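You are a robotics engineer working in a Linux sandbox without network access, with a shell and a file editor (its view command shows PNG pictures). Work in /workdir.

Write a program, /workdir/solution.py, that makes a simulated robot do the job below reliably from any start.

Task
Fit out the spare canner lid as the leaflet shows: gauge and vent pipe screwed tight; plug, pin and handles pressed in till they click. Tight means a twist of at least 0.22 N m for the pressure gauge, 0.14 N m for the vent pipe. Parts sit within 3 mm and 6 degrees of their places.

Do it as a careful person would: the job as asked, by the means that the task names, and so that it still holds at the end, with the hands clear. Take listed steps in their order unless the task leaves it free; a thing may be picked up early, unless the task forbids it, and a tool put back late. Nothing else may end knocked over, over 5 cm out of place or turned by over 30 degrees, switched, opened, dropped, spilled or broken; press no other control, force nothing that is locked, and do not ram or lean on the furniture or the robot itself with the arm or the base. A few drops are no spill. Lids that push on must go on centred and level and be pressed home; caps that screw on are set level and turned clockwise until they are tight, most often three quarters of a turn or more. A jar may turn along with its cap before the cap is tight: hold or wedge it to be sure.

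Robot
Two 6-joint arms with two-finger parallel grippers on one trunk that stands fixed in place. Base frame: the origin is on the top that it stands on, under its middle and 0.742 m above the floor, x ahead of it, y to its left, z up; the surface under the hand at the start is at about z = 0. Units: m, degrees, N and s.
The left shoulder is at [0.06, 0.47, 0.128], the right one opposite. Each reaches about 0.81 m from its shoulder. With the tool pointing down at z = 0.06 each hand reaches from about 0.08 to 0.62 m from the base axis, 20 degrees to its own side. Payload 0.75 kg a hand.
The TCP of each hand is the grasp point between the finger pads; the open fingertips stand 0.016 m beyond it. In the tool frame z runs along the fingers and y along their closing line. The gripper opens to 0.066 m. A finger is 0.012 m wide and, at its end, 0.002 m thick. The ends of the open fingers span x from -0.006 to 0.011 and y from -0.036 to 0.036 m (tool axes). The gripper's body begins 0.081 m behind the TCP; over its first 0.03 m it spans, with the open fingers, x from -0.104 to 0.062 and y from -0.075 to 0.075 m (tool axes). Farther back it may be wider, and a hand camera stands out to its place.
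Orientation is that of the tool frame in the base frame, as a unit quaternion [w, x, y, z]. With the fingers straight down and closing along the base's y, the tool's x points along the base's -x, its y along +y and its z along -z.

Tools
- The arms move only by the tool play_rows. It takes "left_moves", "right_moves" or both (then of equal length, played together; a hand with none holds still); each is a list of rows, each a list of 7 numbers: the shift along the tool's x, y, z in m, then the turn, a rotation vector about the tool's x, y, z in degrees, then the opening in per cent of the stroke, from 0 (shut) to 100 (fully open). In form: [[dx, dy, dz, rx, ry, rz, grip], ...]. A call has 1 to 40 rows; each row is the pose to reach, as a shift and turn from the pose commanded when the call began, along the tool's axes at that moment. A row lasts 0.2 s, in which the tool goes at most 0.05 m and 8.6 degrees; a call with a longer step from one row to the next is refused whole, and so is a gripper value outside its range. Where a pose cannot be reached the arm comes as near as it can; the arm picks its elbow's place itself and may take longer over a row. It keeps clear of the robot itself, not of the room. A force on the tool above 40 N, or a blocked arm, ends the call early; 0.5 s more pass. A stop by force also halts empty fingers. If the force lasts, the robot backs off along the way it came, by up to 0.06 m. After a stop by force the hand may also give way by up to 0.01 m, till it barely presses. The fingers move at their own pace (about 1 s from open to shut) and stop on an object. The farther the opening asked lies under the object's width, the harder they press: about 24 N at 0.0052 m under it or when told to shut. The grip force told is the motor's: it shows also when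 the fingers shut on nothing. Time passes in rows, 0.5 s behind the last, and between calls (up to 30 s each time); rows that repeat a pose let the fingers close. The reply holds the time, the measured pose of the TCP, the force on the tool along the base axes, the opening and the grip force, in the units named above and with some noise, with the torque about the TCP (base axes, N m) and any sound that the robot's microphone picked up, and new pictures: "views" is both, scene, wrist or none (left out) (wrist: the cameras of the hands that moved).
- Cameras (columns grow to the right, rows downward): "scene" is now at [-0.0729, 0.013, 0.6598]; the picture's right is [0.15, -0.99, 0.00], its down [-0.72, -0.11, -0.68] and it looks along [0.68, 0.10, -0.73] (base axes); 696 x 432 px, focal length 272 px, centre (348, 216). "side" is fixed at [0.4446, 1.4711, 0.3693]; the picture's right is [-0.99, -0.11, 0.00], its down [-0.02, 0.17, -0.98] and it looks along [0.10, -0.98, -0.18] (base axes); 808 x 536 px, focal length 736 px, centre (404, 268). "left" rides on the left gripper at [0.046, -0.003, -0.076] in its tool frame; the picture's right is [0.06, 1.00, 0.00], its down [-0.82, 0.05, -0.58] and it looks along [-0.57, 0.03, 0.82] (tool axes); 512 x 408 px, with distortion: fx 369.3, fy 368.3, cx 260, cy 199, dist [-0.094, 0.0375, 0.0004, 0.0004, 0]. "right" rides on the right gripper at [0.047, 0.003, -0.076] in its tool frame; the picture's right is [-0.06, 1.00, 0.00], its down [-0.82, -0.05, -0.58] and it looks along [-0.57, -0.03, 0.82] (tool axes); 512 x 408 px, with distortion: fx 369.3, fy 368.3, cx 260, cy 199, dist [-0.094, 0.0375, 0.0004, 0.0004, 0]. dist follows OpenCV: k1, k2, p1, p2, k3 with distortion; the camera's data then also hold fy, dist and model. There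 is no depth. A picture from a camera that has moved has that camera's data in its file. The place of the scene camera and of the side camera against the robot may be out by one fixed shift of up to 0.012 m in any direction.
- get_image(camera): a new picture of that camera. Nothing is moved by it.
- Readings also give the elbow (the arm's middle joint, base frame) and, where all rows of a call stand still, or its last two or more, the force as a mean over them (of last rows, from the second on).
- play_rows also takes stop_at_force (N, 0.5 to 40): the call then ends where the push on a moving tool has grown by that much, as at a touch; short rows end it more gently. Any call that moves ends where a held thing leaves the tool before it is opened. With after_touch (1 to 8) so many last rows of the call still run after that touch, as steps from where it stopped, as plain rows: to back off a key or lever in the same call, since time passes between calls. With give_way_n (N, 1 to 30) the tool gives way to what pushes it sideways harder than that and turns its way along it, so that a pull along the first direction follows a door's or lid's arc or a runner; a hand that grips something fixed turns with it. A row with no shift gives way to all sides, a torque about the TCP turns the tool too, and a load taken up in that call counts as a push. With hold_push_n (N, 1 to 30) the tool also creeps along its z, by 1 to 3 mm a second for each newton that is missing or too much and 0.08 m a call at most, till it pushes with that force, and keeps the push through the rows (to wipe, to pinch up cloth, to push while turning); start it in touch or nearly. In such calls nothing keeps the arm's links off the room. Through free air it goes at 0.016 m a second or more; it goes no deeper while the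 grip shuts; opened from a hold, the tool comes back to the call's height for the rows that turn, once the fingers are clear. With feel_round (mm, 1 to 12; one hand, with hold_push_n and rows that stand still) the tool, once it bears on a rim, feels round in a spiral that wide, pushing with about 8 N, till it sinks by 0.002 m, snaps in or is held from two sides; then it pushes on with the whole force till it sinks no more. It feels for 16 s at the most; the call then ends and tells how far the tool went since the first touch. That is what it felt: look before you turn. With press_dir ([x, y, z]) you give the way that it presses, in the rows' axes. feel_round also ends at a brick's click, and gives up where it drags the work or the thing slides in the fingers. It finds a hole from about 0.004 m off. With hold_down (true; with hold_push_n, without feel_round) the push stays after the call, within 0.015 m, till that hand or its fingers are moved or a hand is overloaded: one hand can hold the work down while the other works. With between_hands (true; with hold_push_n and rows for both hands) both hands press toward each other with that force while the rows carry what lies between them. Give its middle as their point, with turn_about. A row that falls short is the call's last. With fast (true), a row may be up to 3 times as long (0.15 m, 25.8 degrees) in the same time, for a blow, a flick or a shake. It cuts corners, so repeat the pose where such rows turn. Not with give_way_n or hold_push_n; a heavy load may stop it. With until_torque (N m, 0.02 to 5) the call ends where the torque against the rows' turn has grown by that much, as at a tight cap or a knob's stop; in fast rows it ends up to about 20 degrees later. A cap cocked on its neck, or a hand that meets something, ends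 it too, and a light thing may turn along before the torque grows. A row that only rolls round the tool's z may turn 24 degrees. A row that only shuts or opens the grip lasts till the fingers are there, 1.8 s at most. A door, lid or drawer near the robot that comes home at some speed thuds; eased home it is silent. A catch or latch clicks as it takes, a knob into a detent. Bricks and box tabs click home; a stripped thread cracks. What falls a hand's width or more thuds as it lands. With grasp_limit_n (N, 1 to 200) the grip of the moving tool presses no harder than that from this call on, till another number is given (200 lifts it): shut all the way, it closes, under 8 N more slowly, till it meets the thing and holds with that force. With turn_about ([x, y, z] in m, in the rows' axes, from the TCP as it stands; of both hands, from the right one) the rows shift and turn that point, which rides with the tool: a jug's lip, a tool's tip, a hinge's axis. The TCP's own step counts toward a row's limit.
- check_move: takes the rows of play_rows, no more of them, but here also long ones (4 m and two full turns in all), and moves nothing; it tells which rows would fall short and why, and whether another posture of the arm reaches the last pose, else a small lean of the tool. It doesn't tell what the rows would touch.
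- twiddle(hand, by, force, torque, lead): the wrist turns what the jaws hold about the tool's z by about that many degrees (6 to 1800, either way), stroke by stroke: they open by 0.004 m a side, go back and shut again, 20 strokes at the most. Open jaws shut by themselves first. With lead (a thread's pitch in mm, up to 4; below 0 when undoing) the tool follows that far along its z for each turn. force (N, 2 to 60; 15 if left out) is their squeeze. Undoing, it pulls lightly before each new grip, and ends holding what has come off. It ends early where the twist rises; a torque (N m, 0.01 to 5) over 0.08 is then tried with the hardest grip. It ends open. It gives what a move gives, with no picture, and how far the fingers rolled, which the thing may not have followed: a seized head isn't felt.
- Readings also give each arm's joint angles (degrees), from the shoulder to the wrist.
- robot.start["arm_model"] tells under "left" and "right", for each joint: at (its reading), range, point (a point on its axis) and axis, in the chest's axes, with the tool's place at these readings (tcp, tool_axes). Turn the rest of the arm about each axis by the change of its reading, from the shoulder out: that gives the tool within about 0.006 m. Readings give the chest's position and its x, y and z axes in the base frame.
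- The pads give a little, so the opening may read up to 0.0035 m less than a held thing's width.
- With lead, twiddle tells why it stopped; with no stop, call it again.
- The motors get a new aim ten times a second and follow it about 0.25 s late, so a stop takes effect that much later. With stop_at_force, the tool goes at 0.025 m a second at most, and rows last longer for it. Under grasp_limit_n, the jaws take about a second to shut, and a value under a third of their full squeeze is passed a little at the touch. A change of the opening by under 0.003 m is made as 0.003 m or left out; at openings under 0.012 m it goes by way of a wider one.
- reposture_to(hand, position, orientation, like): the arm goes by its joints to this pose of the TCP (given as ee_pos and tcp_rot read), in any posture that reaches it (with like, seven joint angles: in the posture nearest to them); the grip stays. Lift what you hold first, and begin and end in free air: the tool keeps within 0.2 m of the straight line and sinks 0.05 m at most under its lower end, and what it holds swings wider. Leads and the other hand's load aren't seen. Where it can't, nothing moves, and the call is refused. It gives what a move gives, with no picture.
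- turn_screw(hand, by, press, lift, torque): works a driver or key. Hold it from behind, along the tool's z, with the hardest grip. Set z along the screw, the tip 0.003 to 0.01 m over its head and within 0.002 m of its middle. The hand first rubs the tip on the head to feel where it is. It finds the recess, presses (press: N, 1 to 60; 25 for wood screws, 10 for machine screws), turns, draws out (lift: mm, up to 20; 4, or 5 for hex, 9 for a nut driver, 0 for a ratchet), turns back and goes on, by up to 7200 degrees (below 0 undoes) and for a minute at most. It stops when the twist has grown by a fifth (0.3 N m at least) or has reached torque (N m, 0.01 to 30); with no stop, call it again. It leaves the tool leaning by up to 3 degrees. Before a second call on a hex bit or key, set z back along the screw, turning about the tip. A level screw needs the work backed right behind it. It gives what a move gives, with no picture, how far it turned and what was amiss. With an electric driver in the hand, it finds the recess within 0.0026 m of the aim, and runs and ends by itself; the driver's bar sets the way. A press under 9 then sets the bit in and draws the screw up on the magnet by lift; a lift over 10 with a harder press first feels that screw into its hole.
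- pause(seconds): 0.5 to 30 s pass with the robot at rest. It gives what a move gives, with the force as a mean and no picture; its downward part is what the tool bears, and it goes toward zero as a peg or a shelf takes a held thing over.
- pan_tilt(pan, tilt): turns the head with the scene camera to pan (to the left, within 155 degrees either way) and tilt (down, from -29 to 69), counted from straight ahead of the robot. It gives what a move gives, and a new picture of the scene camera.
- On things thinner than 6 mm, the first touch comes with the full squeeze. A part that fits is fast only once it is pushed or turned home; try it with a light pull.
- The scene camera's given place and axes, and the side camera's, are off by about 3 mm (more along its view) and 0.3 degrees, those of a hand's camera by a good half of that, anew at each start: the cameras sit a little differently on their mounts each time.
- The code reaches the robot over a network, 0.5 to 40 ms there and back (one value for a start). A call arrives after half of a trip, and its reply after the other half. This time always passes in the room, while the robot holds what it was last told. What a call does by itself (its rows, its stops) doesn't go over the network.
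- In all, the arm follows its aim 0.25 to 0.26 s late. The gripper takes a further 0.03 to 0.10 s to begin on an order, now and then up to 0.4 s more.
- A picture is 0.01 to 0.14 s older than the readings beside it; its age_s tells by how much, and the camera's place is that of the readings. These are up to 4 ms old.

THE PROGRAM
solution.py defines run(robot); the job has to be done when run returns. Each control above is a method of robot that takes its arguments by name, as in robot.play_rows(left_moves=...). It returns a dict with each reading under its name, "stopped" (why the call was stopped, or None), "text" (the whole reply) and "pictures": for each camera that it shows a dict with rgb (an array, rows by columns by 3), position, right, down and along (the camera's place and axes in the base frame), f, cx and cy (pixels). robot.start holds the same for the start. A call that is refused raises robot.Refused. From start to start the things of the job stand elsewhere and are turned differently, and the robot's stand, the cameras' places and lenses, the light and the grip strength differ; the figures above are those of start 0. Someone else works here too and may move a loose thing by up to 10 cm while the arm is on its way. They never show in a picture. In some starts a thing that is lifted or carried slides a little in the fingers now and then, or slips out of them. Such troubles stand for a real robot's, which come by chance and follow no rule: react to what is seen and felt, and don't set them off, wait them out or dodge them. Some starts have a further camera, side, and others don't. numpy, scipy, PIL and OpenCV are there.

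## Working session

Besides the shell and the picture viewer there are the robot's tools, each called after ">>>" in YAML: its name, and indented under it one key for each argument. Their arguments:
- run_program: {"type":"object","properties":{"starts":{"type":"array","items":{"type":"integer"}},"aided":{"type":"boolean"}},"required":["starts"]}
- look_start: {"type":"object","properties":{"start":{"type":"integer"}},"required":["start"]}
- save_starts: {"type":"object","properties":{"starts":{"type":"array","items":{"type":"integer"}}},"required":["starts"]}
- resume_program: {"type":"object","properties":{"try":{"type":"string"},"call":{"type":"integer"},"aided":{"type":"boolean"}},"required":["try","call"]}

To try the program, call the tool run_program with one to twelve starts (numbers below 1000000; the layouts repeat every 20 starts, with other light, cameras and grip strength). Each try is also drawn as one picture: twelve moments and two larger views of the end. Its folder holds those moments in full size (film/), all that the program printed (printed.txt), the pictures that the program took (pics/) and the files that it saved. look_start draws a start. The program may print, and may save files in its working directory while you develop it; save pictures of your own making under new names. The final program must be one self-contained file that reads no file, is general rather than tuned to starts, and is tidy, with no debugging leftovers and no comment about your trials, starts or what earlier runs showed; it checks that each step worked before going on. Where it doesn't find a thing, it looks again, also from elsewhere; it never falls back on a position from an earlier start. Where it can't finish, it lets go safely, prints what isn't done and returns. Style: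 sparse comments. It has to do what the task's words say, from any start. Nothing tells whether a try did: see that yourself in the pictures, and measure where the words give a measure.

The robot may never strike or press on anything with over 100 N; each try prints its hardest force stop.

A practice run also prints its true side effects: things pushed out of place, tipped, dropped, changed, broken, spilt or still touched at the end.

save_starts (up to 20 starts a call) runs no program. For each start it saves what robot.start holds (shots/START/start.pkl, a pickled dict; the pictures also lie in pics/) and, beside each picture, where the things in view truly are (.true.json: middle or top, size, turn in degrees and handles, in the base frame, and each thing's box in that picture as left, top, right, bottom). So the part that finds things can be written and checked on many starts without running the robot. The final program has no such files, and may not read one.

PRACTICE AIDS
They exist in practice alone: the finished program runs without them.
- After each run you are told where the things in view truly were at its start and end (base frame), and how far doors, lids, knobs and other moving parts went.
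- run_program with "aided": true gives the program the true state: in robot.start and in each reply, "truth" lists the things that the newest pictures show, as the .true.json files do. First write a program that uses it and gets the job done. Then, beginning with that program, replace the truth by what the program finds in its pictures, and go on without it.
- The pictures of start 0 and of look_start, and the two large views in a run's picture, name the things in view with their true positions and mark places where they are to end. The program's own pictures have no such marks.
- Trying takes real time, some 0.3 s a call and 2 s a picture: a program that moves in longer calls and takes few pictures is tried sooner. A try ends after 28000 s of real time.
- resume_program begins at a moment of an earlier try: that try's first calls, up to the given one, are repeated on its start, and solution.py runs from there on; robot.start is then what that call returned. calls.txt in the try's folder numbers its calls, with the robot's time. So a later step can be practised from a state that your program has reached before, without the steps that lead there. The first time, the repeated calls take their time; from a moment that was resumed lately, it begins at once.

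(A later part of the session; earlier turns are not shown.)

```bash
cd /workdir; ls; ls dev; wc -l src/*; cat /tmp/h0.txt | head -80
```

```text
dev
pics
runs
shots
solution.py
src
src_old1
start0
view
ba.py
c1.pkl
c1.py
c2.pkl
c3.pkl
c3.py
c4.py
c5.py
c6.py
c7.py
cm1.py
cm2.py
core.py
crop.py
d1.py
d2.py
d3.py
d4.py
d5.py
d6.py
d7.py
d8.py
d9.py
dims.py
dims2.py
ed.py
f1.py
f2.py
fg.py
g.py
h1.py
k1.py
k2.py
kin.py
lf.py
lf2.py
lf3.py
lib0.py
logger.py
lt.py
m1.py
m2.py
m3.py
main.py
mk.sh
mkres.sh
mont.py
off.py
p1.py
p2.py
p3.py
p4.py
p5.py
q.py
q2.py
q3.py
q4.py
res.py
t1.py
t10.py
t11.py
t12.py
t13.py
t14.py
t2.py
t3.py
t4.py
t5.py
t6.py
t7.py
t8.py
t9.py
tr.py
v1.py
v2.py
v3.py
v4.py
v5.py
v6.py
w.py
x.py
  102 src/a_math.py
  227 src/b_shapes.py
  292 src/c_vision.py
  271 src/d_arm.py
  259 src/e_plan.py
  606 src/f_job.py
   14 src/z_run.py
 1771 total
21 |wa 0.6:1,0 |ga 4.6:1,75U -0.2:1,0 a252 |ve 2.9:0,-54 |we -0.1:0,0 |ri 0.5:0,0 |ri 0.8:0,0 |pl 0.3:0,0 |pi 3.8:0,-62 a93 |ha 1.4:2,-12 |ha NONE 91s
23 |wa 0.6:1,0 |ga 3.9:3,-54 a254 |ve 0.5:0,0 |we -0.1:0,0 |ri 0.5:0,0 |ri 0.8:0,0 |pl 0.3:0,0 |pi 5.8:0,-90L 3.5:0,54 a217 |ha 1.2:2,-12 |ha 0.3:0,0 119s
26 |wa 0.6:1,0 |ga 4.9:1,-47U -0.1:1,0 a40 |ve 3.4:0,47 |we -0.2:0,0 |ri 0.5:0,0 |ri 0.8:0,0 |pl 0.3:0,0 |pi 8.4:1,90L 3.3:0,54 |ha 1.6:4,-12 |ha 0.4:0,0 159s
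28 |wa 0.6:1,0 |ga 3.9:1,-47U -0.2:1,0 a103 |ve 2.6:0,54 |we 2.9:0,-54 |ri 0.5:0,0 |ri 0.8:0,0 |pl 0.3:0,0 |pi 3.2:0,54 a24 |ha 6.7:1,150L 2.5:0,-40 a30 |ha 0.2:0,0 119s
30 |wa 0.6:1,0 |ga 4.0:1,-54U -0.3:1,0 a36 |ve 2.6:0,-47 |we -0.1:0,0 |ri 0.5:0,0 |ri 0.9:0,0 |pl 0.3:0,0 |pi 3.4:0,-62 |ha 1.2:2,-12 |ha 0.2:0,0 64s
```

```bash
cd /workdir; cat src/e_plan.py
```

```text
# ---------------------------------------------------------------- planning

FINGERTIP = np.array([4, 0, 16]) * MM


def hand_points(gap):
    """Points on the gripper in its tool frame, and the room that each should keep."""
    points = []
    for back in (0, 3, 6, 10, 15, 21, 28, 36, 45, 53, 61, 70):
        low, high = np.interp(back, (0, 68), (-1.1, -26)), np.interp(back, (0, 44, 61), (8.9, 17, 26))
        for x in np.linspace(low, high, 3 + back // 20):
            for y in (0.1 * max(back - 16, 0), 2 + 0.45 * min(back, 55)):
                points += [(x, sign * (y + gap / 2 / MM), 16 - back) for sign in (1, -1)]
    points += itertools.product((-20, 0, 20), np.linspace(-75, 75, 11), (-62,))
    points += itertools.product((-22, 22), np.linspace(-75, 75, 7), (-85, -111))
    points += itertools.product(np.linspace(-105, -40, 4), (-25, 0, 25), (-85, -135))
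    points += itertools.product((32, 47, 62), (-22, 0, 22), (-72, -111))
    points = np.array(points) * MM
    return points, np.interp(points[:, 2], (-0.07, 0.016), (4 * MM, 0))


def limb_points(arm, q):
    chain = [arm.base @ T for T in frames(q + arm.offset)]
    return np.vstack([np.linspace(chain[2][:3, 3], chain[4][:3, 3], 7), apply(chain[5], [(0, 0, -0.15)])])


def stand_solids(arm):
    stand = placed([disc(112, -128, -114), disc(72, -114, -55), disc(58, -55, 10)], arm.base)
    mast = [disc(55, 0, 75), disc(35, 0, 600).moved(shift((0.005, 0, 0.02)) @ spin(Y, -20))]
    return stand + placed(mast, arm.base @ inv(arm.shoulder))


def arm_solids(arm):
    chain = [arm.base @ T for T in frames(arm.q + arm.offset)]
    return [disc(60, 0, 310, x=15).moved(chain[1]), disc(50, -30, 340).moved(chain[2]),
            block(83, 75, -200, -65, x=-21).moved(chain[5]), block(25, 60, -65, 16).moved(chain[5])]


class Grasp:
    """A way to hold a part: the tool's pose in the part's frame, and what that costs."""

    def __init__(self, kind, index, azimuth, slant, depth):
        frame, self.width = kind.grips[index]
        self.key = index, slant, depth, 0 if kind.round else azimuth
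        self.upright = slant == 0 and frame[2, 2] > 0.9 and frame[0, 3] == 0
        self.pad = np.array([0 if self.upright and kind.finish == 'screw' else 3, 0, 16 - depth]) * MM
        self.frame = frame @ spin(Z, azimuth)
        self.T = self.frame @ spin(Y, 180 - slant) @ shift(-self.pad)
        self.squared = np.array([kind is not GAUGE or self.width < 0.05, False, True])
        self.opening = min(self.width + 14 * MM, STROKE)
        askew = abs(frame[2, 1]) * (kind is not HANDLE) * (1 + kind.round)
        self.cost = 2.5 / depth + 20 * abs(frame[0, 3]) + askew - 0.5 * self.upright

    def fits(self, gap):
        return -4.5 * MM < gap - self.width < 1.5 * MM


class Planner:
    """Chooses grasps, viewpoints and routes that the arm reaches and that touch nothing."""

    def __init__(self, job, arm, part=None):
        self.arm, self.part, self.scene = arm, part, job.scene(arm, part)
        self.kind, self.hands, self.grasps, self.pick_costs = part and part.kind, {}, [], {}

    def hand(self, gap):
        if gap not in self.hands:
            self.hands[gap] = hand_points(gap)
        return self.hands[gap]

    def room(self, tools, gap, extra=(), care=1):
        points, margins = self.hand(gap)
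        return clearance(np.array([apply(T, points) for T in tools]), care * margins, self.scene + list(extra))

    def allowed(self, *tools, ask=True):
        """Close to its own body the robot refuses some poses."""
        points, stand = self.hand(STROKE)[0], stand_solids(self.arm)
        return all(min(solid.distance(apply(T, points)).min() for solid in stand) > (0.055 if ask else 0.04)
                   or ask and self.arm.may_go(self.arm.joints(T, margin=-9)) for T in tools)

    def strain(self, tools, margin=4):
        """How awkward these tool poses are for the arm; None if it cannot take them one after another."""
        qs = [self.arm.joints(T, margin) for T in tools]
        if any(q is None for q in qs) or np.abs(np.diff(qs, axis=0)).max(initial=0) > 0.8:
            return None
        q = deg(qs[0])
        return ((angle(tools[0][:3, 2], -Z) / 50) ** 2 + (q[5] / 300) ** 2 + (q[3] / 150) ** 2
                + max(0, 55 - q[2]) ** 2 / 600 + max(0, 35 - q[4]) ** 2 / 400)

    def pick_poses(self, T, grasp):
        at = T @ grasp.T
        return [at, shift(Z * 0.035) @ at, at @ shift(-Z * 0.02), at @ shift(-Z * 0.045)]

    def pick_cost(self, T, grasp):
        key = T.tobytes(), grasp
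        if key not in self.pick_costs:
            at, above, *back = self.pick_poses(T, grasp)
            own = placed(self.kind.shape, T)
            room = min(self.room([at], grasp.width + 2 * MM), self.room([at], grasp.opening))
            fine = (room > 0.8 * MM and self.room([at, *back], grasp.opening, own) > 0.8 * MM
                    and self.room([at], grasp.width + 2 * MM, own) > -1.2 * MM
                    and clearance(limb_points(self.arm, self.arm.joints(at)), 0.05, self.scene) > 0
                    and self.allowed(at, above, back[-1], ask=T is self.part.T))
            self.pick_costs[key] = 0.8 * np.exp(-room / (2.5 * MM)) if fine else np.inf
        return self.pick_costs[key]

    def place_poses(self, T, grasp):
        at = T @ grasp.T
        return [at, shift(Z * (self.kind.entry + 0.02)) @ at, at @ shift(-Z * 0.04)]

    def best_place(self, places, grasp, held=False):
        """The cheapest place for the part in this grasp, as (cost, place); until it is held, with room to spare."""
        margin, care, needed = (1.5, 1, -1.5 * MM) if held else (4, 2, 0.5 * MM)
        options = [(self.strain(self.place_poses(T, grasp), margin), k) for k, T in enumerate(places)]
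        best = np.inf, None
        for strain, k in sorted(option for option in options if option[0] is not None):
            if strain >= best[0]:
                break
            at, above, back = self.place_poses(places[k], grasp)
            room = min(self.room([at, between(at, above, 0.5), above], grasp.width, care=care),
                       self.room([at, back], grasp.opening, care=care))
            cost = strain + 0.8 * np.exp(-max(room, needed) / (2.5 * MM))
            if room > needed and cost < best[0] and self.allowed(at, above, back):
                best = cost, places[k]
        return best

    def picks(self, T):
        """Reachable grasps of the part where it lies at T, the easiest first."""
        if not self.grasps:
            slants = [0, 180] + [s * a for s in (1, -1) for a in (12, 25, 33, 40, 47, 54, 62, 75, 90, 105, 120, 130, 140, 150, 165)]
            for index, (frame, _) in enumerate(self.kind.grips):
                azimuths = range(0, 360, 15 if self.kind.round and frame[2, 2] > 0.9 else 180)
                self.grasps += [Grasp(self.kind, index, *choice) for choice in itertools.product(azimuths, slants, (2.5, 4, 6, 9, 13))]
        tools = T @ np.array([grasp.T for grasp in self.grasps])
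        tips = apply_all(tools, np.array([[-1, 0, 16], [9, 0, 16], [-104, 0, -81], [68, 0, -66]]) * MM)
        fair = (tools[:, 2, 2] < -0.4) & (np.abs(tools[:, 2, 1]) < 0.68) & (tips[..., 2].min(1) > 0)
        found = []
        for grasp, tool in itertools.compress(zip(self.grasps, tools), fair):
            strain = None if self.arm.joints(tool) is None else self.strain(self.pick_poses(T, grasp))
            if strain is not None:
                again = sum(np.exp(-norm((tool - tried) * [2, 2, 2, 50]) ** 2) for tried in self.part.tried)
                found.append((strain + grasp.cost + 2 * tool[2, 1] ** 2 + again, grasp))
        return sorted(found, key=by_cost)

    def transfer(self, T, places, costs):
        """The best (cost, grasp) that takes the part from T to one of the places in one go."""
        best = np.inf, None
        for cost, grasp in self.picks(T):
            if cost >= best[0]:
                break
            if grasp.key not in costs:
                costs[grasp.key] = self.best_place(places, grasp)[0]
            if cost + costs[grasp.key] < best[0]:
                best = min(best, (cost + costs[grasp.key] + self.pick_cost(T, grasp), grasp), key=by_cost)
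        return best

    def free_spots(self):
        """Roomy places on the board or on the table beside it."""
        spots = np.array([(x, y * self.arm.sign, 0) for x in np.arange(-0.22, 0.145, 0.01) for y in np.arange(0.15, 0.455, 0.01)])
        off_board = BOARD[0].distance(spots + Z * 0.006)
        spots[off_board < 0, 2] = 0.012
        to_rim = np.where(off_board < 0, (BOARD[0].half - np.abs(apply(BOARD[0].back, spots)))[:, :2].min(1) + 0.01, off_board)
        room = np.min([to_rim] + [solid.distance(spots + Z * 0.008) for solid in self.scene if solid not in BOARD], 0)
        ease = np.minimum(room, self.kind.radius + 0.025) - 0.1 * np.abs(norm(spots - self.arm.base[:3, 3], axis=1) - 0.36)
        ease -= 0.3 * np.maximum(0.14 - np.min([solid.distance(spots) for solid in stand_solids(self.arm)], 0), 0)
        return [spots[k] for k in peaks(ease, spots, 0.08, 3) if room[k] > self.kind.radius + 4 * MM]

    def plan(self, seats):
        """A grasp that leads to the seats; with it, if that takes two goes, places to set the part down."""
        costs = {}
        best = *self.transfer(self.part.T, seats, costs), None
        movable = any(self.pick_cost(self.part.T, grasp) < 1 for _, grasp in self.picks(self.part.T))
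        for rest in self.kind.rests if best[0] > 3.5 and movable else ():
            yaws = [0] if self.kind.round and rest[2, 2] > 0.9 else range(0, 360, 30)
            stops = [shift(spot) @ spin(Z, yaw) @ rest for spot in self.free_spots() for yaw in yaws]
            onward = [min(self.transfer(T, seats, costs)[0], 20 + 5 * (abs(rest[2, 2] - self.part.T[2, 2]) < 0.3)) for T in stops]
            for allowed in (0.5, 1.5, 3):
                places = [T @ alike for T, cost in zip(stops, onward) if cost < min(onward) + allowed for alike in self.kind.alike]
                cost, grasp = self.transfer(self.part.T, places, {})
                best = min(best, (cost + min(onward, default=0) + allowed + 1, grasp, places), key=by_cost)
                if grasp:
                    break
        say('plan', self.kind.name, best[0], best[1] and best[1].key, 'direct' if best[2] is None else 'set down %s' % fmt(best[2][0]))  #D
        return best[1:]

    def route(self, goal, load=np.zeros((0, 3))):
        """Joint positions that lead to the goal through free air."""
        arm = self.arm
        points, margins = self.hand(round(arm.gap, 3))
        points, margins = np.vstack([points[::2], load]), np.r_[margins[::2], np.zeros(len(load))]

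        def room(qs, wanted):
            wanted = np.reshape(wanted, (-1, 1))
            return min(clearance(np.array([apply(arm.tool(q), points) for q in qs]), margins + wanted, self.scene),
                       clearance(np.array([limb_points(arm, q) for q in qs]), 0.045 + wanted, self.scene))

        ends = [room([q], 0) - 2 * MM for q in (arm.q, goal)]

        def free(a, b):
            qs = np.linspace(a, b, 2 + int(np.abs(b - a).max() / rad(5)))
            tips = np.array([arm.tool(q)[:3, 3] for q in qs])
            wanted = [least + ample * norm(tips - arm.tool(q)[:3, 3], axis=1) / 0.07 for least, q in zip(ends, (arm.q, goal))]
            return room(qs, np.minimum(np.minimum(*wanted), ample)) > 0

        def ways_out(q):
            T = arm.tool(q)
            ways = [arm.joints(shift(Z * up) @ T @ shift(-Z * back), margin=1)
                    for up, back in ((0.03, 0), (0.07, 0), (0.12, 0), (0, 0.04), (0.04, 0.05), (0.1, 0.05))]
            ways += [q + rad([0, -lift, 0.35 * lift, 0, 0, 0]) for lift in (8, 16, 26, 38)]
            return [q] + [way for way in ways if way is not None and way[1] > rad(-45)
                          and np.abs(way - q).max() < 1.2 and free(q, way)]

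        for ample in (0.018, 0.008) if self.allowed(arm.tool(goal)) else ():
            if free(arm.q, goal):
                return [goal]
            ways = [[arm.q, a, b, goal] for a, b in itertools.product(ways_out(arm.q), ways_out(goal))]
            for stops in sorted(ways, key=lambda stops: np.abs(np.diff(stops, axis=0)[:, :5]).max(1).sum()):
                if free(*stops[1:3]):
                    return stops[1:]
        return None

    def viewpoints(self, point, radius):
        """Routes, each from where the arm then is, to see a point from well separated directions."""
        options, rays = [], []
        for yaw, pitch, far in itertools.product(range(0, 360, 20), (-25, -5, 15), (1, 1.25, 1.6)):
            T = self.arm.aimed_at(point, yaw, pitch, (0.15 + radius) * far)
            q, eye = self.arm.joints(T), (T @ self.arm.mount)[:3, 3]
            if q is not None and not covered(self.scene, [point + (radius + 0.01) * unit(eye - point)], eye)[0]:
                options.append((q, T, unit(eye - point), far))
        while options:
            worth = [min([60] + [angle(ray, other) for other in rays]) - 40 * far
                     - 5 * np.abs(q - self.arm.q).max() + 10 * ray[2] for q, _, ray, far in options]
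            q, T, ray, _ = options.pop(int(np.argmax(worth)))
            stops = T[2, 3] > point[2] + 0.045 and self.room([T], STROKE) > 0.02 and self.route(q)
            if stops:
                rays.append(ray)
                yield stops

    def overviews(self, spots, turn):
        """Joint positions from which, between them, the camera sees these spots from above."""
        arm, sight, options = self.arm, self.arm.sight, []
        inner = cv2.erode(sight.free.astype(np.uint8), np.ones((37, 37), np.uint8)) > 0
        for spot, yaw, pitch in itertools.product(spots[::len(spots) // 30 + 1], range(turn, 360, 60), (-22, 5)):
            T = arm.aimed_at(spot, yaw, pitch, 0.29)
            q, camera = arm.joints(T), T @ arm.mount
            if q is not None and abs(q[5]) < rad(125):
                local, rays = apply(inv(camera), spots), camera[:3, 3] - spots
                shown = sight.lookup(inner, sight.project(local)) & (local[:, 2] > 0.1) & (norm(rays, axis=1) < 0.38)
                options.append((q, T, shown & (unit(rays)[:, 2] > 0.6) & ~covered(self.scene, spots, camera[:3, 3])))
        chosen, unseen = [], np.ones(len(spots), bool)
        while options:
            q, T, shown = options.pop(int(np.argmax([(option[2] & unseen).sum() for option in options])))
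            if (shown & unseen).sum() < 3:
                break
            if self.room([T], STROKE) > 0.025 and clearance(limb_points(arm, q), 0.07, self.scene) > 0:
                chosen.append(q)
                unseen &= ~shown
        return sorted(chosen, key=lambda q: -arm.sign * q[0])
```

```bash
cd /workdir; cat src/f_job.py | head -330
```

```text
# ---------------------------------------------------------------- the job

class Wrench:
    """A hand that stands over a part on its stud and turns it, stroke by stroke, with the last joint."""

    def __init__(self, job, arm, part):
        self.arm, self.part, kind = arm, part, part.kind
        grasp = part.grasp = Grasp(kind, 0, 0, 0, 4.5 if kind.round else 13)
        grasp.opening = grasp.width + 9 * MM if kind.round else STROKE
        postures = [q for q in (arm.joints(part.T @ spin(Z, a) @ grasp.T) for a in (0, 180)) if q is not None]
        if not postures:
            raise Trouble('out of reach')
        self.posture, self.square, planner = postures[0][:5], deg(postures[0][5]), Planner(job, arm, part)
        runs = itertools.groupby(range(-168, 169, 4), lambda roll: planner.room([self.over(roll)], grasp.opening) > 3.5 * MM)
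        window = max((list(run) for free, run in runs if free), key=len, default=[])
        if len(window) < (5 if kind.round else 55):
            raise Trouble('no room to turn it')
        self.low, self.high = window[0], window[-1]
        say('window', self.low, self.high)  #D
        arm.fingers(grasp.opening)
        job.go(arm, arm.joints(self.over(self.first_roll(), 0.042), margin=0))
        arm.slide(self.over(self.first_roll(), 0.022), step=0.006)

    def over(self, roll, height=0.0):
        return shift(Z * height) @ self.arm.tool(np.r_[self.posture, rad(roll)])

    def first_roll(self):
        return self.low + (0 if self.part.kind.round else (self.square - self.low) % 180)

    def take_hold(self, roll):
        arm, grasp = self.arm, self.part.grasp
        if abs(deg(arm.q[5]) - roll) > 3 or not arm.opening:
            arm.fingers(grasp.opening)
            if not self.part.kind.round:
                arm.slide(self.over(deg(arm.q[5]), 0.022), step=0.008)
            arm.roll(roll, 20)
        if (arm.tool() - self.over(roll))[2, 3] > 4 * MM:
            arm.slide(self.over(roll), step=0.004)
        arm.settle(self.over(roll), within=(0.8, 0.8, 1), tilt=2, tries=5)
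        arm.fingers(0)
        self.square = deg(arm.q[5])
        if not grasp.fits(arm.gap):
            raise Trouble('missed')

    def turned(self):
        by = deg(self.arm.q[5]) - self.square
        self.part.T, self.square = self.part.T @ spin(Z, -by), self.square + by
        return by

    def tighten(self):
        arm, needed = self.arm, self.part.kind.torque
        total, wanted = 0, needed + 0.32
        while total < 1500:
            if not arm.holds() or self.square > self.high - 15:
                self.take_hold(self.first_roll())
            stopped = arm.roll(self.high, 7, may_stop=True, until_torque=0.28)
            most = arm.torque
            for _ in range(8 * stopped):
                if most > wanted or arm.aim[5] > rad(self.high + 2):
                    break
                arm.play([arm.aim + ROLL * rad(2)] * 2)
                most = max(most, arm.torque)
                say('    step', deg(arm.q[5]), arm.torque)  #D
            total += max(self.turned(), 20)
            say('  stroke', total, arm.tool()[:3, 3] * 1e3, most, arm.gap * 1e3)  #D
            if most > wanted:
                return
            if stopped and total > 700 or total > 1200:
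                wanted = max(wanted - 0.04, needed + 0.15)
        raise Trouble('it does not get tight')


class Job:
    def __init__(self, robot):
        self.faults = Trouble, robot.Refused
        self.arms = {side: Arm(robot, side) for side in ('left', 'right')}
        self.lid, self.leaflet = np.eye(4), behind_leaflet(12, 70)
        self.weight = Part(WEIGHT, 'left', (0, 72, 73.2))
        self.parts = [Part(WASHER, 'right', (0, 0, 56.4), holder=(100, -310, 22)),
                      Part(GAUGE, 'right', (0, 0, 60.4)),
                      Part(VENT, 'left', (0, 72, 55.3), holder=(110, 235, 32)),
                      self.weight,
                      Part(RING, 'left', (0, 72, 77.3), holder=(25, 235, 23.5)),
                      Part(RING, 'left', (0, 72, 84.3), holder=(25, 320, 23.5)),
                      Part(PLUG, 'right', (0, -72, 54.4)),
                      Part(PIN, 'right', (-72, 0, 54.3)),
                      Part(HANDLE, 'left', (0, 160.4, 28.2)),
                      Part(HANDLE, 'right', (0, -160.4, 28.2))]

    # the scene, and getting about in it

    def other(self, arm):
        return self.arms['right' if arm.side == 'left' else 'left']

    def clicks(self):
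        return sum(arm.clicks for arm in self.arms.values())

    def known(self, without=None):
        solids = BOARD + HOLDERS + placed(LID, self.lid) + [s for arm in self.arms.values() for s in stand_solids(arm)]
        return solids + [solid for part in self.parts if part is not without for solid in part.solids()]

    def scene(self, arm, without=None):
        """Everything that this arm has to keep clear of."""
        return self.known(without) + self.leaflet + arm_solids(self.other(arm))

    def seat(self, part):
        seat = self.lid @ part.seat
        if part.kind is RING:
            seat[:2, 3] = self.weight.middle()[:2]
        return seat

    def go(self, arm, q, held=None):
        load = np.zeros((0, 3)) if held is None else apply(held.in_hand, held.kind.hull[::3])
        stops = None if q is None else Planner(self, arm, held).route(q, load)
        if stops is None:
            raise Trouble('no free way')
        arm.swing(*stops)

    def park(self, arm):
        if np.abs(arm.q - arm.parking).max() > rad(4):
            self.go(arm, arm.parking)

    def use(self, side):
        self.park(self.other(self.arms[side]))
        return self.arms[side]

    def use_nearer(self, part):
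        part.side = min(self.arms, key=lambda side: norm(self.arms[side].base[:3, 3] - part.middle()))
        return self.use(part.side)

    # looking

    def calibrate(self, arm):
        g = arm.sign
        plan = [((0, 0.04 * g, 0.04), -60 * g, -5, 0.33), ((0, 0.06 * g, 0.04), -10 * g, -15, 0.25),
                ((0, 0.16 * g, 0.03), 10 * g, 10, 0.24), ((0, 0.06 * g, 0.04), -75 * g, 25, 0.24),
                ((0, 0.07 * g, 0.04), -120 * g, -15, 0.23), ((0, 0.14 * g, 0.03), -170 * g, 0, 0.25)]
        for point, yaw, pitch, distance in plan * 2:
            q = arm.joints(arm.aimed_at(np.array(point), yaw, pitch, distance if arm.sightings else 0.33))
            if q is None or len(arm.sightings) == len(plan):
                continue
            arm.swing(q)
            view = arm.look()
            if not arm.sightings:
                arm.sight, (arm.finger_info, arm.finger_pull) = view, view.mount_from_fingers()
            fit = locate(LID, view, *((0.02, 3) if arm.sightings else (0.13, 12)))
            note_view('cal', view, quality=fit.quality)  #D
            if fit.quality > 0.42:
                arm.calibrate(view, fit)
        arm.swing(arm.parking)
        if len(arm.sightings) < 3:
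            raise Trouble('cannot find the lid')

    def find_leaflet(self):
        """Parts may lie close beside the leaflet; until its corner is seen it gets a wide berth."""
        views, known = self.look_round(self.use('right'), np.array([0.19, 0, 0.03]), 0.1), self.known()
        fits = [Fit(LEAFLET, on_table(locate(LEAFLET, view, 0.048, 3, known).T), views,
                    spread((10, 10, 0.3), (0.05, 0.05, 2)), (16, 10, 6, 4, 3, 2), known) for view in views]
        fit = max(fits, key=lambda fit: fit.quality, default=None)
        say('leaflet', fit and fit.quality, fit and fit.count, fit and apply(fit.T, (0.19, 0.01, 0)) * 1e3)  #D
        if fit and fit.quality > 0.6 and fit.count > 150:
            self.leaflet = placed(behind_leaflet(6, 8), fit.T)

    def recognise(self, part, views, spot, expected=None):
        """The best fit of a part near a spot; its quality counts colour and support too."""
        kind, known = part.kind, self.known(part)
        twins = [other.middle() for other in self.parts if other.kind is kind and other is not part and other.T is not None]
        guesses = [expected] if expected is not None else search(kind, views, spot, known)
        if kind is HANDLE and expected is None:
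            guesses += [T @ shift(2 * kind.middle) @ spin(X, 180) for T in guesses[:3]]
        reaches = (10, 8, 6, 4, 3, 2, 2) if kind.radius > 0.03 else (6, 4, 3, 2, 2)
        fits = [Fit(kind.shape, T, views, spread(8, 15), reaches, known, slop=1) for T in guesses]
        for fit in fits:
            fit.T = tidy(kind, fit.T)
            middle = apply(fit.T, kind.middle)
            apart = [norm(middle - twin) for twin in twins] + [solid.distance(middle) for solid in self.leaflet]
            fit.quality = merit(kind, fit, views, known) * (min(apart) > 3.5 * MM)
        return max(fits, key=lambda fit: fit.quality)

    def survey(self, side, wanted, more):
        """Look over one side from above; every loose part there gets leads to where it may lie."""
        arm = self.use(side)
        more = more if arm.surveys else 0

        def area(step):
            grid = itertools.product(np.arange(-0.225 - more, 0.255 + more, step), np.arange(0.015 - more, 0.47 + more, step))
            spots = np.array([(x, y * arm.sign, 0.02 if np.hypot(x, y) > 0.125 else 0.06) for x, y in grid])
            clear = np.min([solid.distance(spots) for solid in self.leaflet + stand_solids(arm)], 0) > 0.015
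            return spots[clear & (np.hypot(*spots.T[:2]) > (0 if more else 0.145))]

        views, spots = [], area(0.004)
        for q in Planner(self, arm).overviews(area(0.03), (0, 30, 15, 45)[arm.surveys % 4]):
            stops = Planner(self, arm).route(q)
            if stops:
                arm.swing(*stops)
                arm.fingers(STROKE)
                views.append(arm.look())
                note_view('survey', views[-1])  #D
        arm.surveys += 1
        loose = [part for part in self.parts if part is wanted or part.side == side and not part.placed]
        for part in loose:
            part.leads, part.T = part.holder if part.T is None else [part.middle()], None
        if wanted.tried:
            wanted.leads = wanted.leads + [apply(self.seat(wanted), wanted.kind.middle)]
        for part in sorted(loose, key=lambda part: (CLEAREST_FIRST.index(part.kind), part is wanted)):
            self.sight(part, views, spots)

    def sight(self, part, views, spots):
        kind, fits = part.kind, []
        marked = [solid for solid in self.known() if solid.half[0] < 0.08 or solid.T[2, 3] < 0.01 and solid.cylinder]
        for spot in part.leads + blobs(kind, views, marked, spots, 3 + 2 * (kind not in (PLUG, PIN))):
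            near = [view for view in views if view.shows(spot)]
            near.sort(key=lambda view: norm(view.T[:3, 3] - spot) - view.shows(spot + kind.hull[::5] - kind.middle).mean())
            fits += [self.recognise(part, near[:3], spot)] if near else []
            if len(near) > 1 and fits[-1].quality > 0.7:
                break
        fits = sorted((fit for fit in fits if fit.quality > 0.38), key=lambda fit: -fit.quality)[:3]
        part.T, part.leads = fits[0].T if fits else None, [apply(fit.T, kind.middle) for fit in fits]
        say('sight', kind.name, np.array([fit.quality for fit in fits]), part.T is not None and part.middle() * 1e3)  #D

    def look_round(self, arm, spot, radius):
        views = []
        for stops in itertools.islice(Planner(self, arm).viewpoints(spot, radius), 3):
            arm.swing(*stops)
            arm.fingers(STROKE)
            views.append(arm.look())
            note_view('round', views[-1], point=spot)  #D
        return views

    def track_lid(self, views, reach=0.03):
        """The lid may slide on its board, and what is fitted to it goes along. Tells whether it was found."""
        hiding = [solid for part in self.parts for solid in part.solids()]
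        hiding += [solid for part in self.parts if part.in_hand is not None
                   for solid in placed(part.kind.shape, self.arms[part.side].tool() @ part.in_hand)]

        def fitted(T):
            return Fit(LID, T, views, spread((3, 3, 0.02), (0.01, 0.01, 1)), (8, 6, 4, 3, 2), hiding, slop=0.05, spacing=5)

        fits = [fitted(self.lid)]
        if fits[0].count < 50:
            return True
        if fits[0].quality < 0.52:
            fits += [fitted(on_table(locate(placed(LID, self.lid), view, reach, 15, hiding).T) @ self.lid) for view in views]
        fit = max(fits, key=lambda fit: fit.quality - np.abs(untwist(inv(self.lid) @ fit.T)) @ [1, 1, 0, 0, 0, 0.1] * 0.12 / reach)
        say('lid', np.array([f.quality for f in fits]), fit.count, fit.T, lid_truth(views[0].arm))  #D
        if fit.quality < 0.38 + 5 / (fit.count + 1):
            return False
        for part in self.parts:
            if part.done:
                part.T = fit.T @ inv(self.lid) @ part.T
        self.lid = fit.T
        return True

    def find_lid(self, arm, held=None):
        """Look for the lid from farther off."""
        for yaw in (-60, -100, -20):
            self.go(arm, arm.joints(arm.aimed_at(np.array([0, 0.04 * arm.sign, 0.04]), yaw * arm.sign, -5, 0.33)), held)
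            if self.track_lid([arm.look()], 0.12):
                return
        raise Trouble('cannot find the lid')

    def examine(self, part, spot, least=0.42):
        """Look at a spot closely from three sides; tells whether the part is there."""
        if abs(spot[1]) > 0.19:
            part.side = 'left' if spot[1] > 0 else 'right'
        views = self.look_round(self.use(part.side), spot, part.kind.radius)
        if not views:
            return False
        fits = []
        if part.placed:
            if not self.track_lid(views):
                self.find_lid(self.arms[part.side])
            fits.append(self.recognise(part, views, spot, part.T))
        if not fits or fits[0].quality < 0.55:
            fits.append(self.recognise(part, views, spot))
        fit = max(fits, key=lambda fit: fit.quality)
        note('fit', T=fit.T, kind=part.kind.name, n=len(views))  #D
        say('examine', part.kind.name, len(views), np.array([f.quality for f in fits]), apply(fit.T, part.kind.middle) * 1e3, truth_of(self.arms[part.side], part, fit.T))  #D
        if fit.quality < least:
            part.T, part.placed = None, False
            return False
        part.T, part.views = fit.T, views
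        if part.kind is GAUGE and dial_side(fit.T, views) > 0:
            part.T = fit.T @ spin(Z, 180)
        for other in self.parts:
            if other is not part and other.T is not None and not other.done and norm(other.middle() - spot) < 0.04 + other.kind.radius:
                fit = self.recognise(other, views, other.middle())
                other.T = fit.T if fit.quality > 0.4 else None
        return True

    def find(self, part):
        """Find a part exactly: where it was last seen, else by looking over the table again."""
        own, far = part.side, self.other(self.arms[part.side]).side
        part.leads = ([] if part.T is None else [part.middle()]) + part.leads[1:]
        for side, more in ((None, 0), (own, 0.05), (own, 0.05), (far, 0.05), (own, 0.15), (far, 0.15), (own, 0.1)):
            if side:
                self.survey(side, part, more)
            while part.leads:
                if self.examine(part, part.leads.pop(0), 0.42 if part.placed or more > 0.05 else 0.5):
                    part.leads = []
                    return
        raise Lost('cannot find the ' + part.kind.name)

    def seated(self, part, drop=None):
        off, drop = inv(self.seat(part)) @ part.T, part.kind.drop if drop is None else drop
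        say('off', off, angle(off[:3, 2], Z)) if part.placed else 0  #D
        mm, degrees = (2.5, 5) if part.kind is WEIGHT else (3.8, 8)
        return (norm(off[:2, 3]) < mm * MM and -4 * MM < off[2, 3] < drop + 3.2 * MM
                and angle(off[:3, 2], Z) < degrees and (part.kind is not HANDLE or abs(off[1, 0]) < 0.12))

    # handling

    def pick(self, part, grasp):
        arm, kind = self.arms[part.side], part.kind
        part.tried.append(part.T @ grasp.T)
        arm.fingers(grasp.opening)
        self.go(arm, arm.joints(part.T @ grasp.T @ shift(-Z * 0.045)))
        view, known = arm.look(), self.known(part)
        alone = Fit(kind.shape, part.T, [view], spread(1.5, 2), (8, 6, 4, 3, 2), known)
        both = Fit(kind.shape, part.T, part.views + [view] * 2, spread(3, 5), others=known, slop=1.5)
        note_view('pre', view, T=alone.T, kind=kind.name)  #D
        say('pre', alone.quality, alone.count, both.quality, inv(part.T) @ alone.T, inv(part.T) @ both.T)  #D
        if alone.count > 30 and (alone.quality < 0.3 or norm(apply(alone.T, kind.middle) - part.middle()) > 5 * MM):
            raise Trouble('it has moved')
        part.T, part.grasp = both.T, grasp
        at = part.T @ grasp.T
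        arm.slide(at @ shift(-Z * 0.012), step=0.008)
        arm.settle(at @ shift(-Z * 0.012), grasp.pad, within=(1.2, 1.2, 2), tilt=1.5, tries=4)
        arm.slide(at, step=0.003)
        arm.settle(at, grasp.pad, within=(0.7, 0.7, 0.7), tries=6)
```

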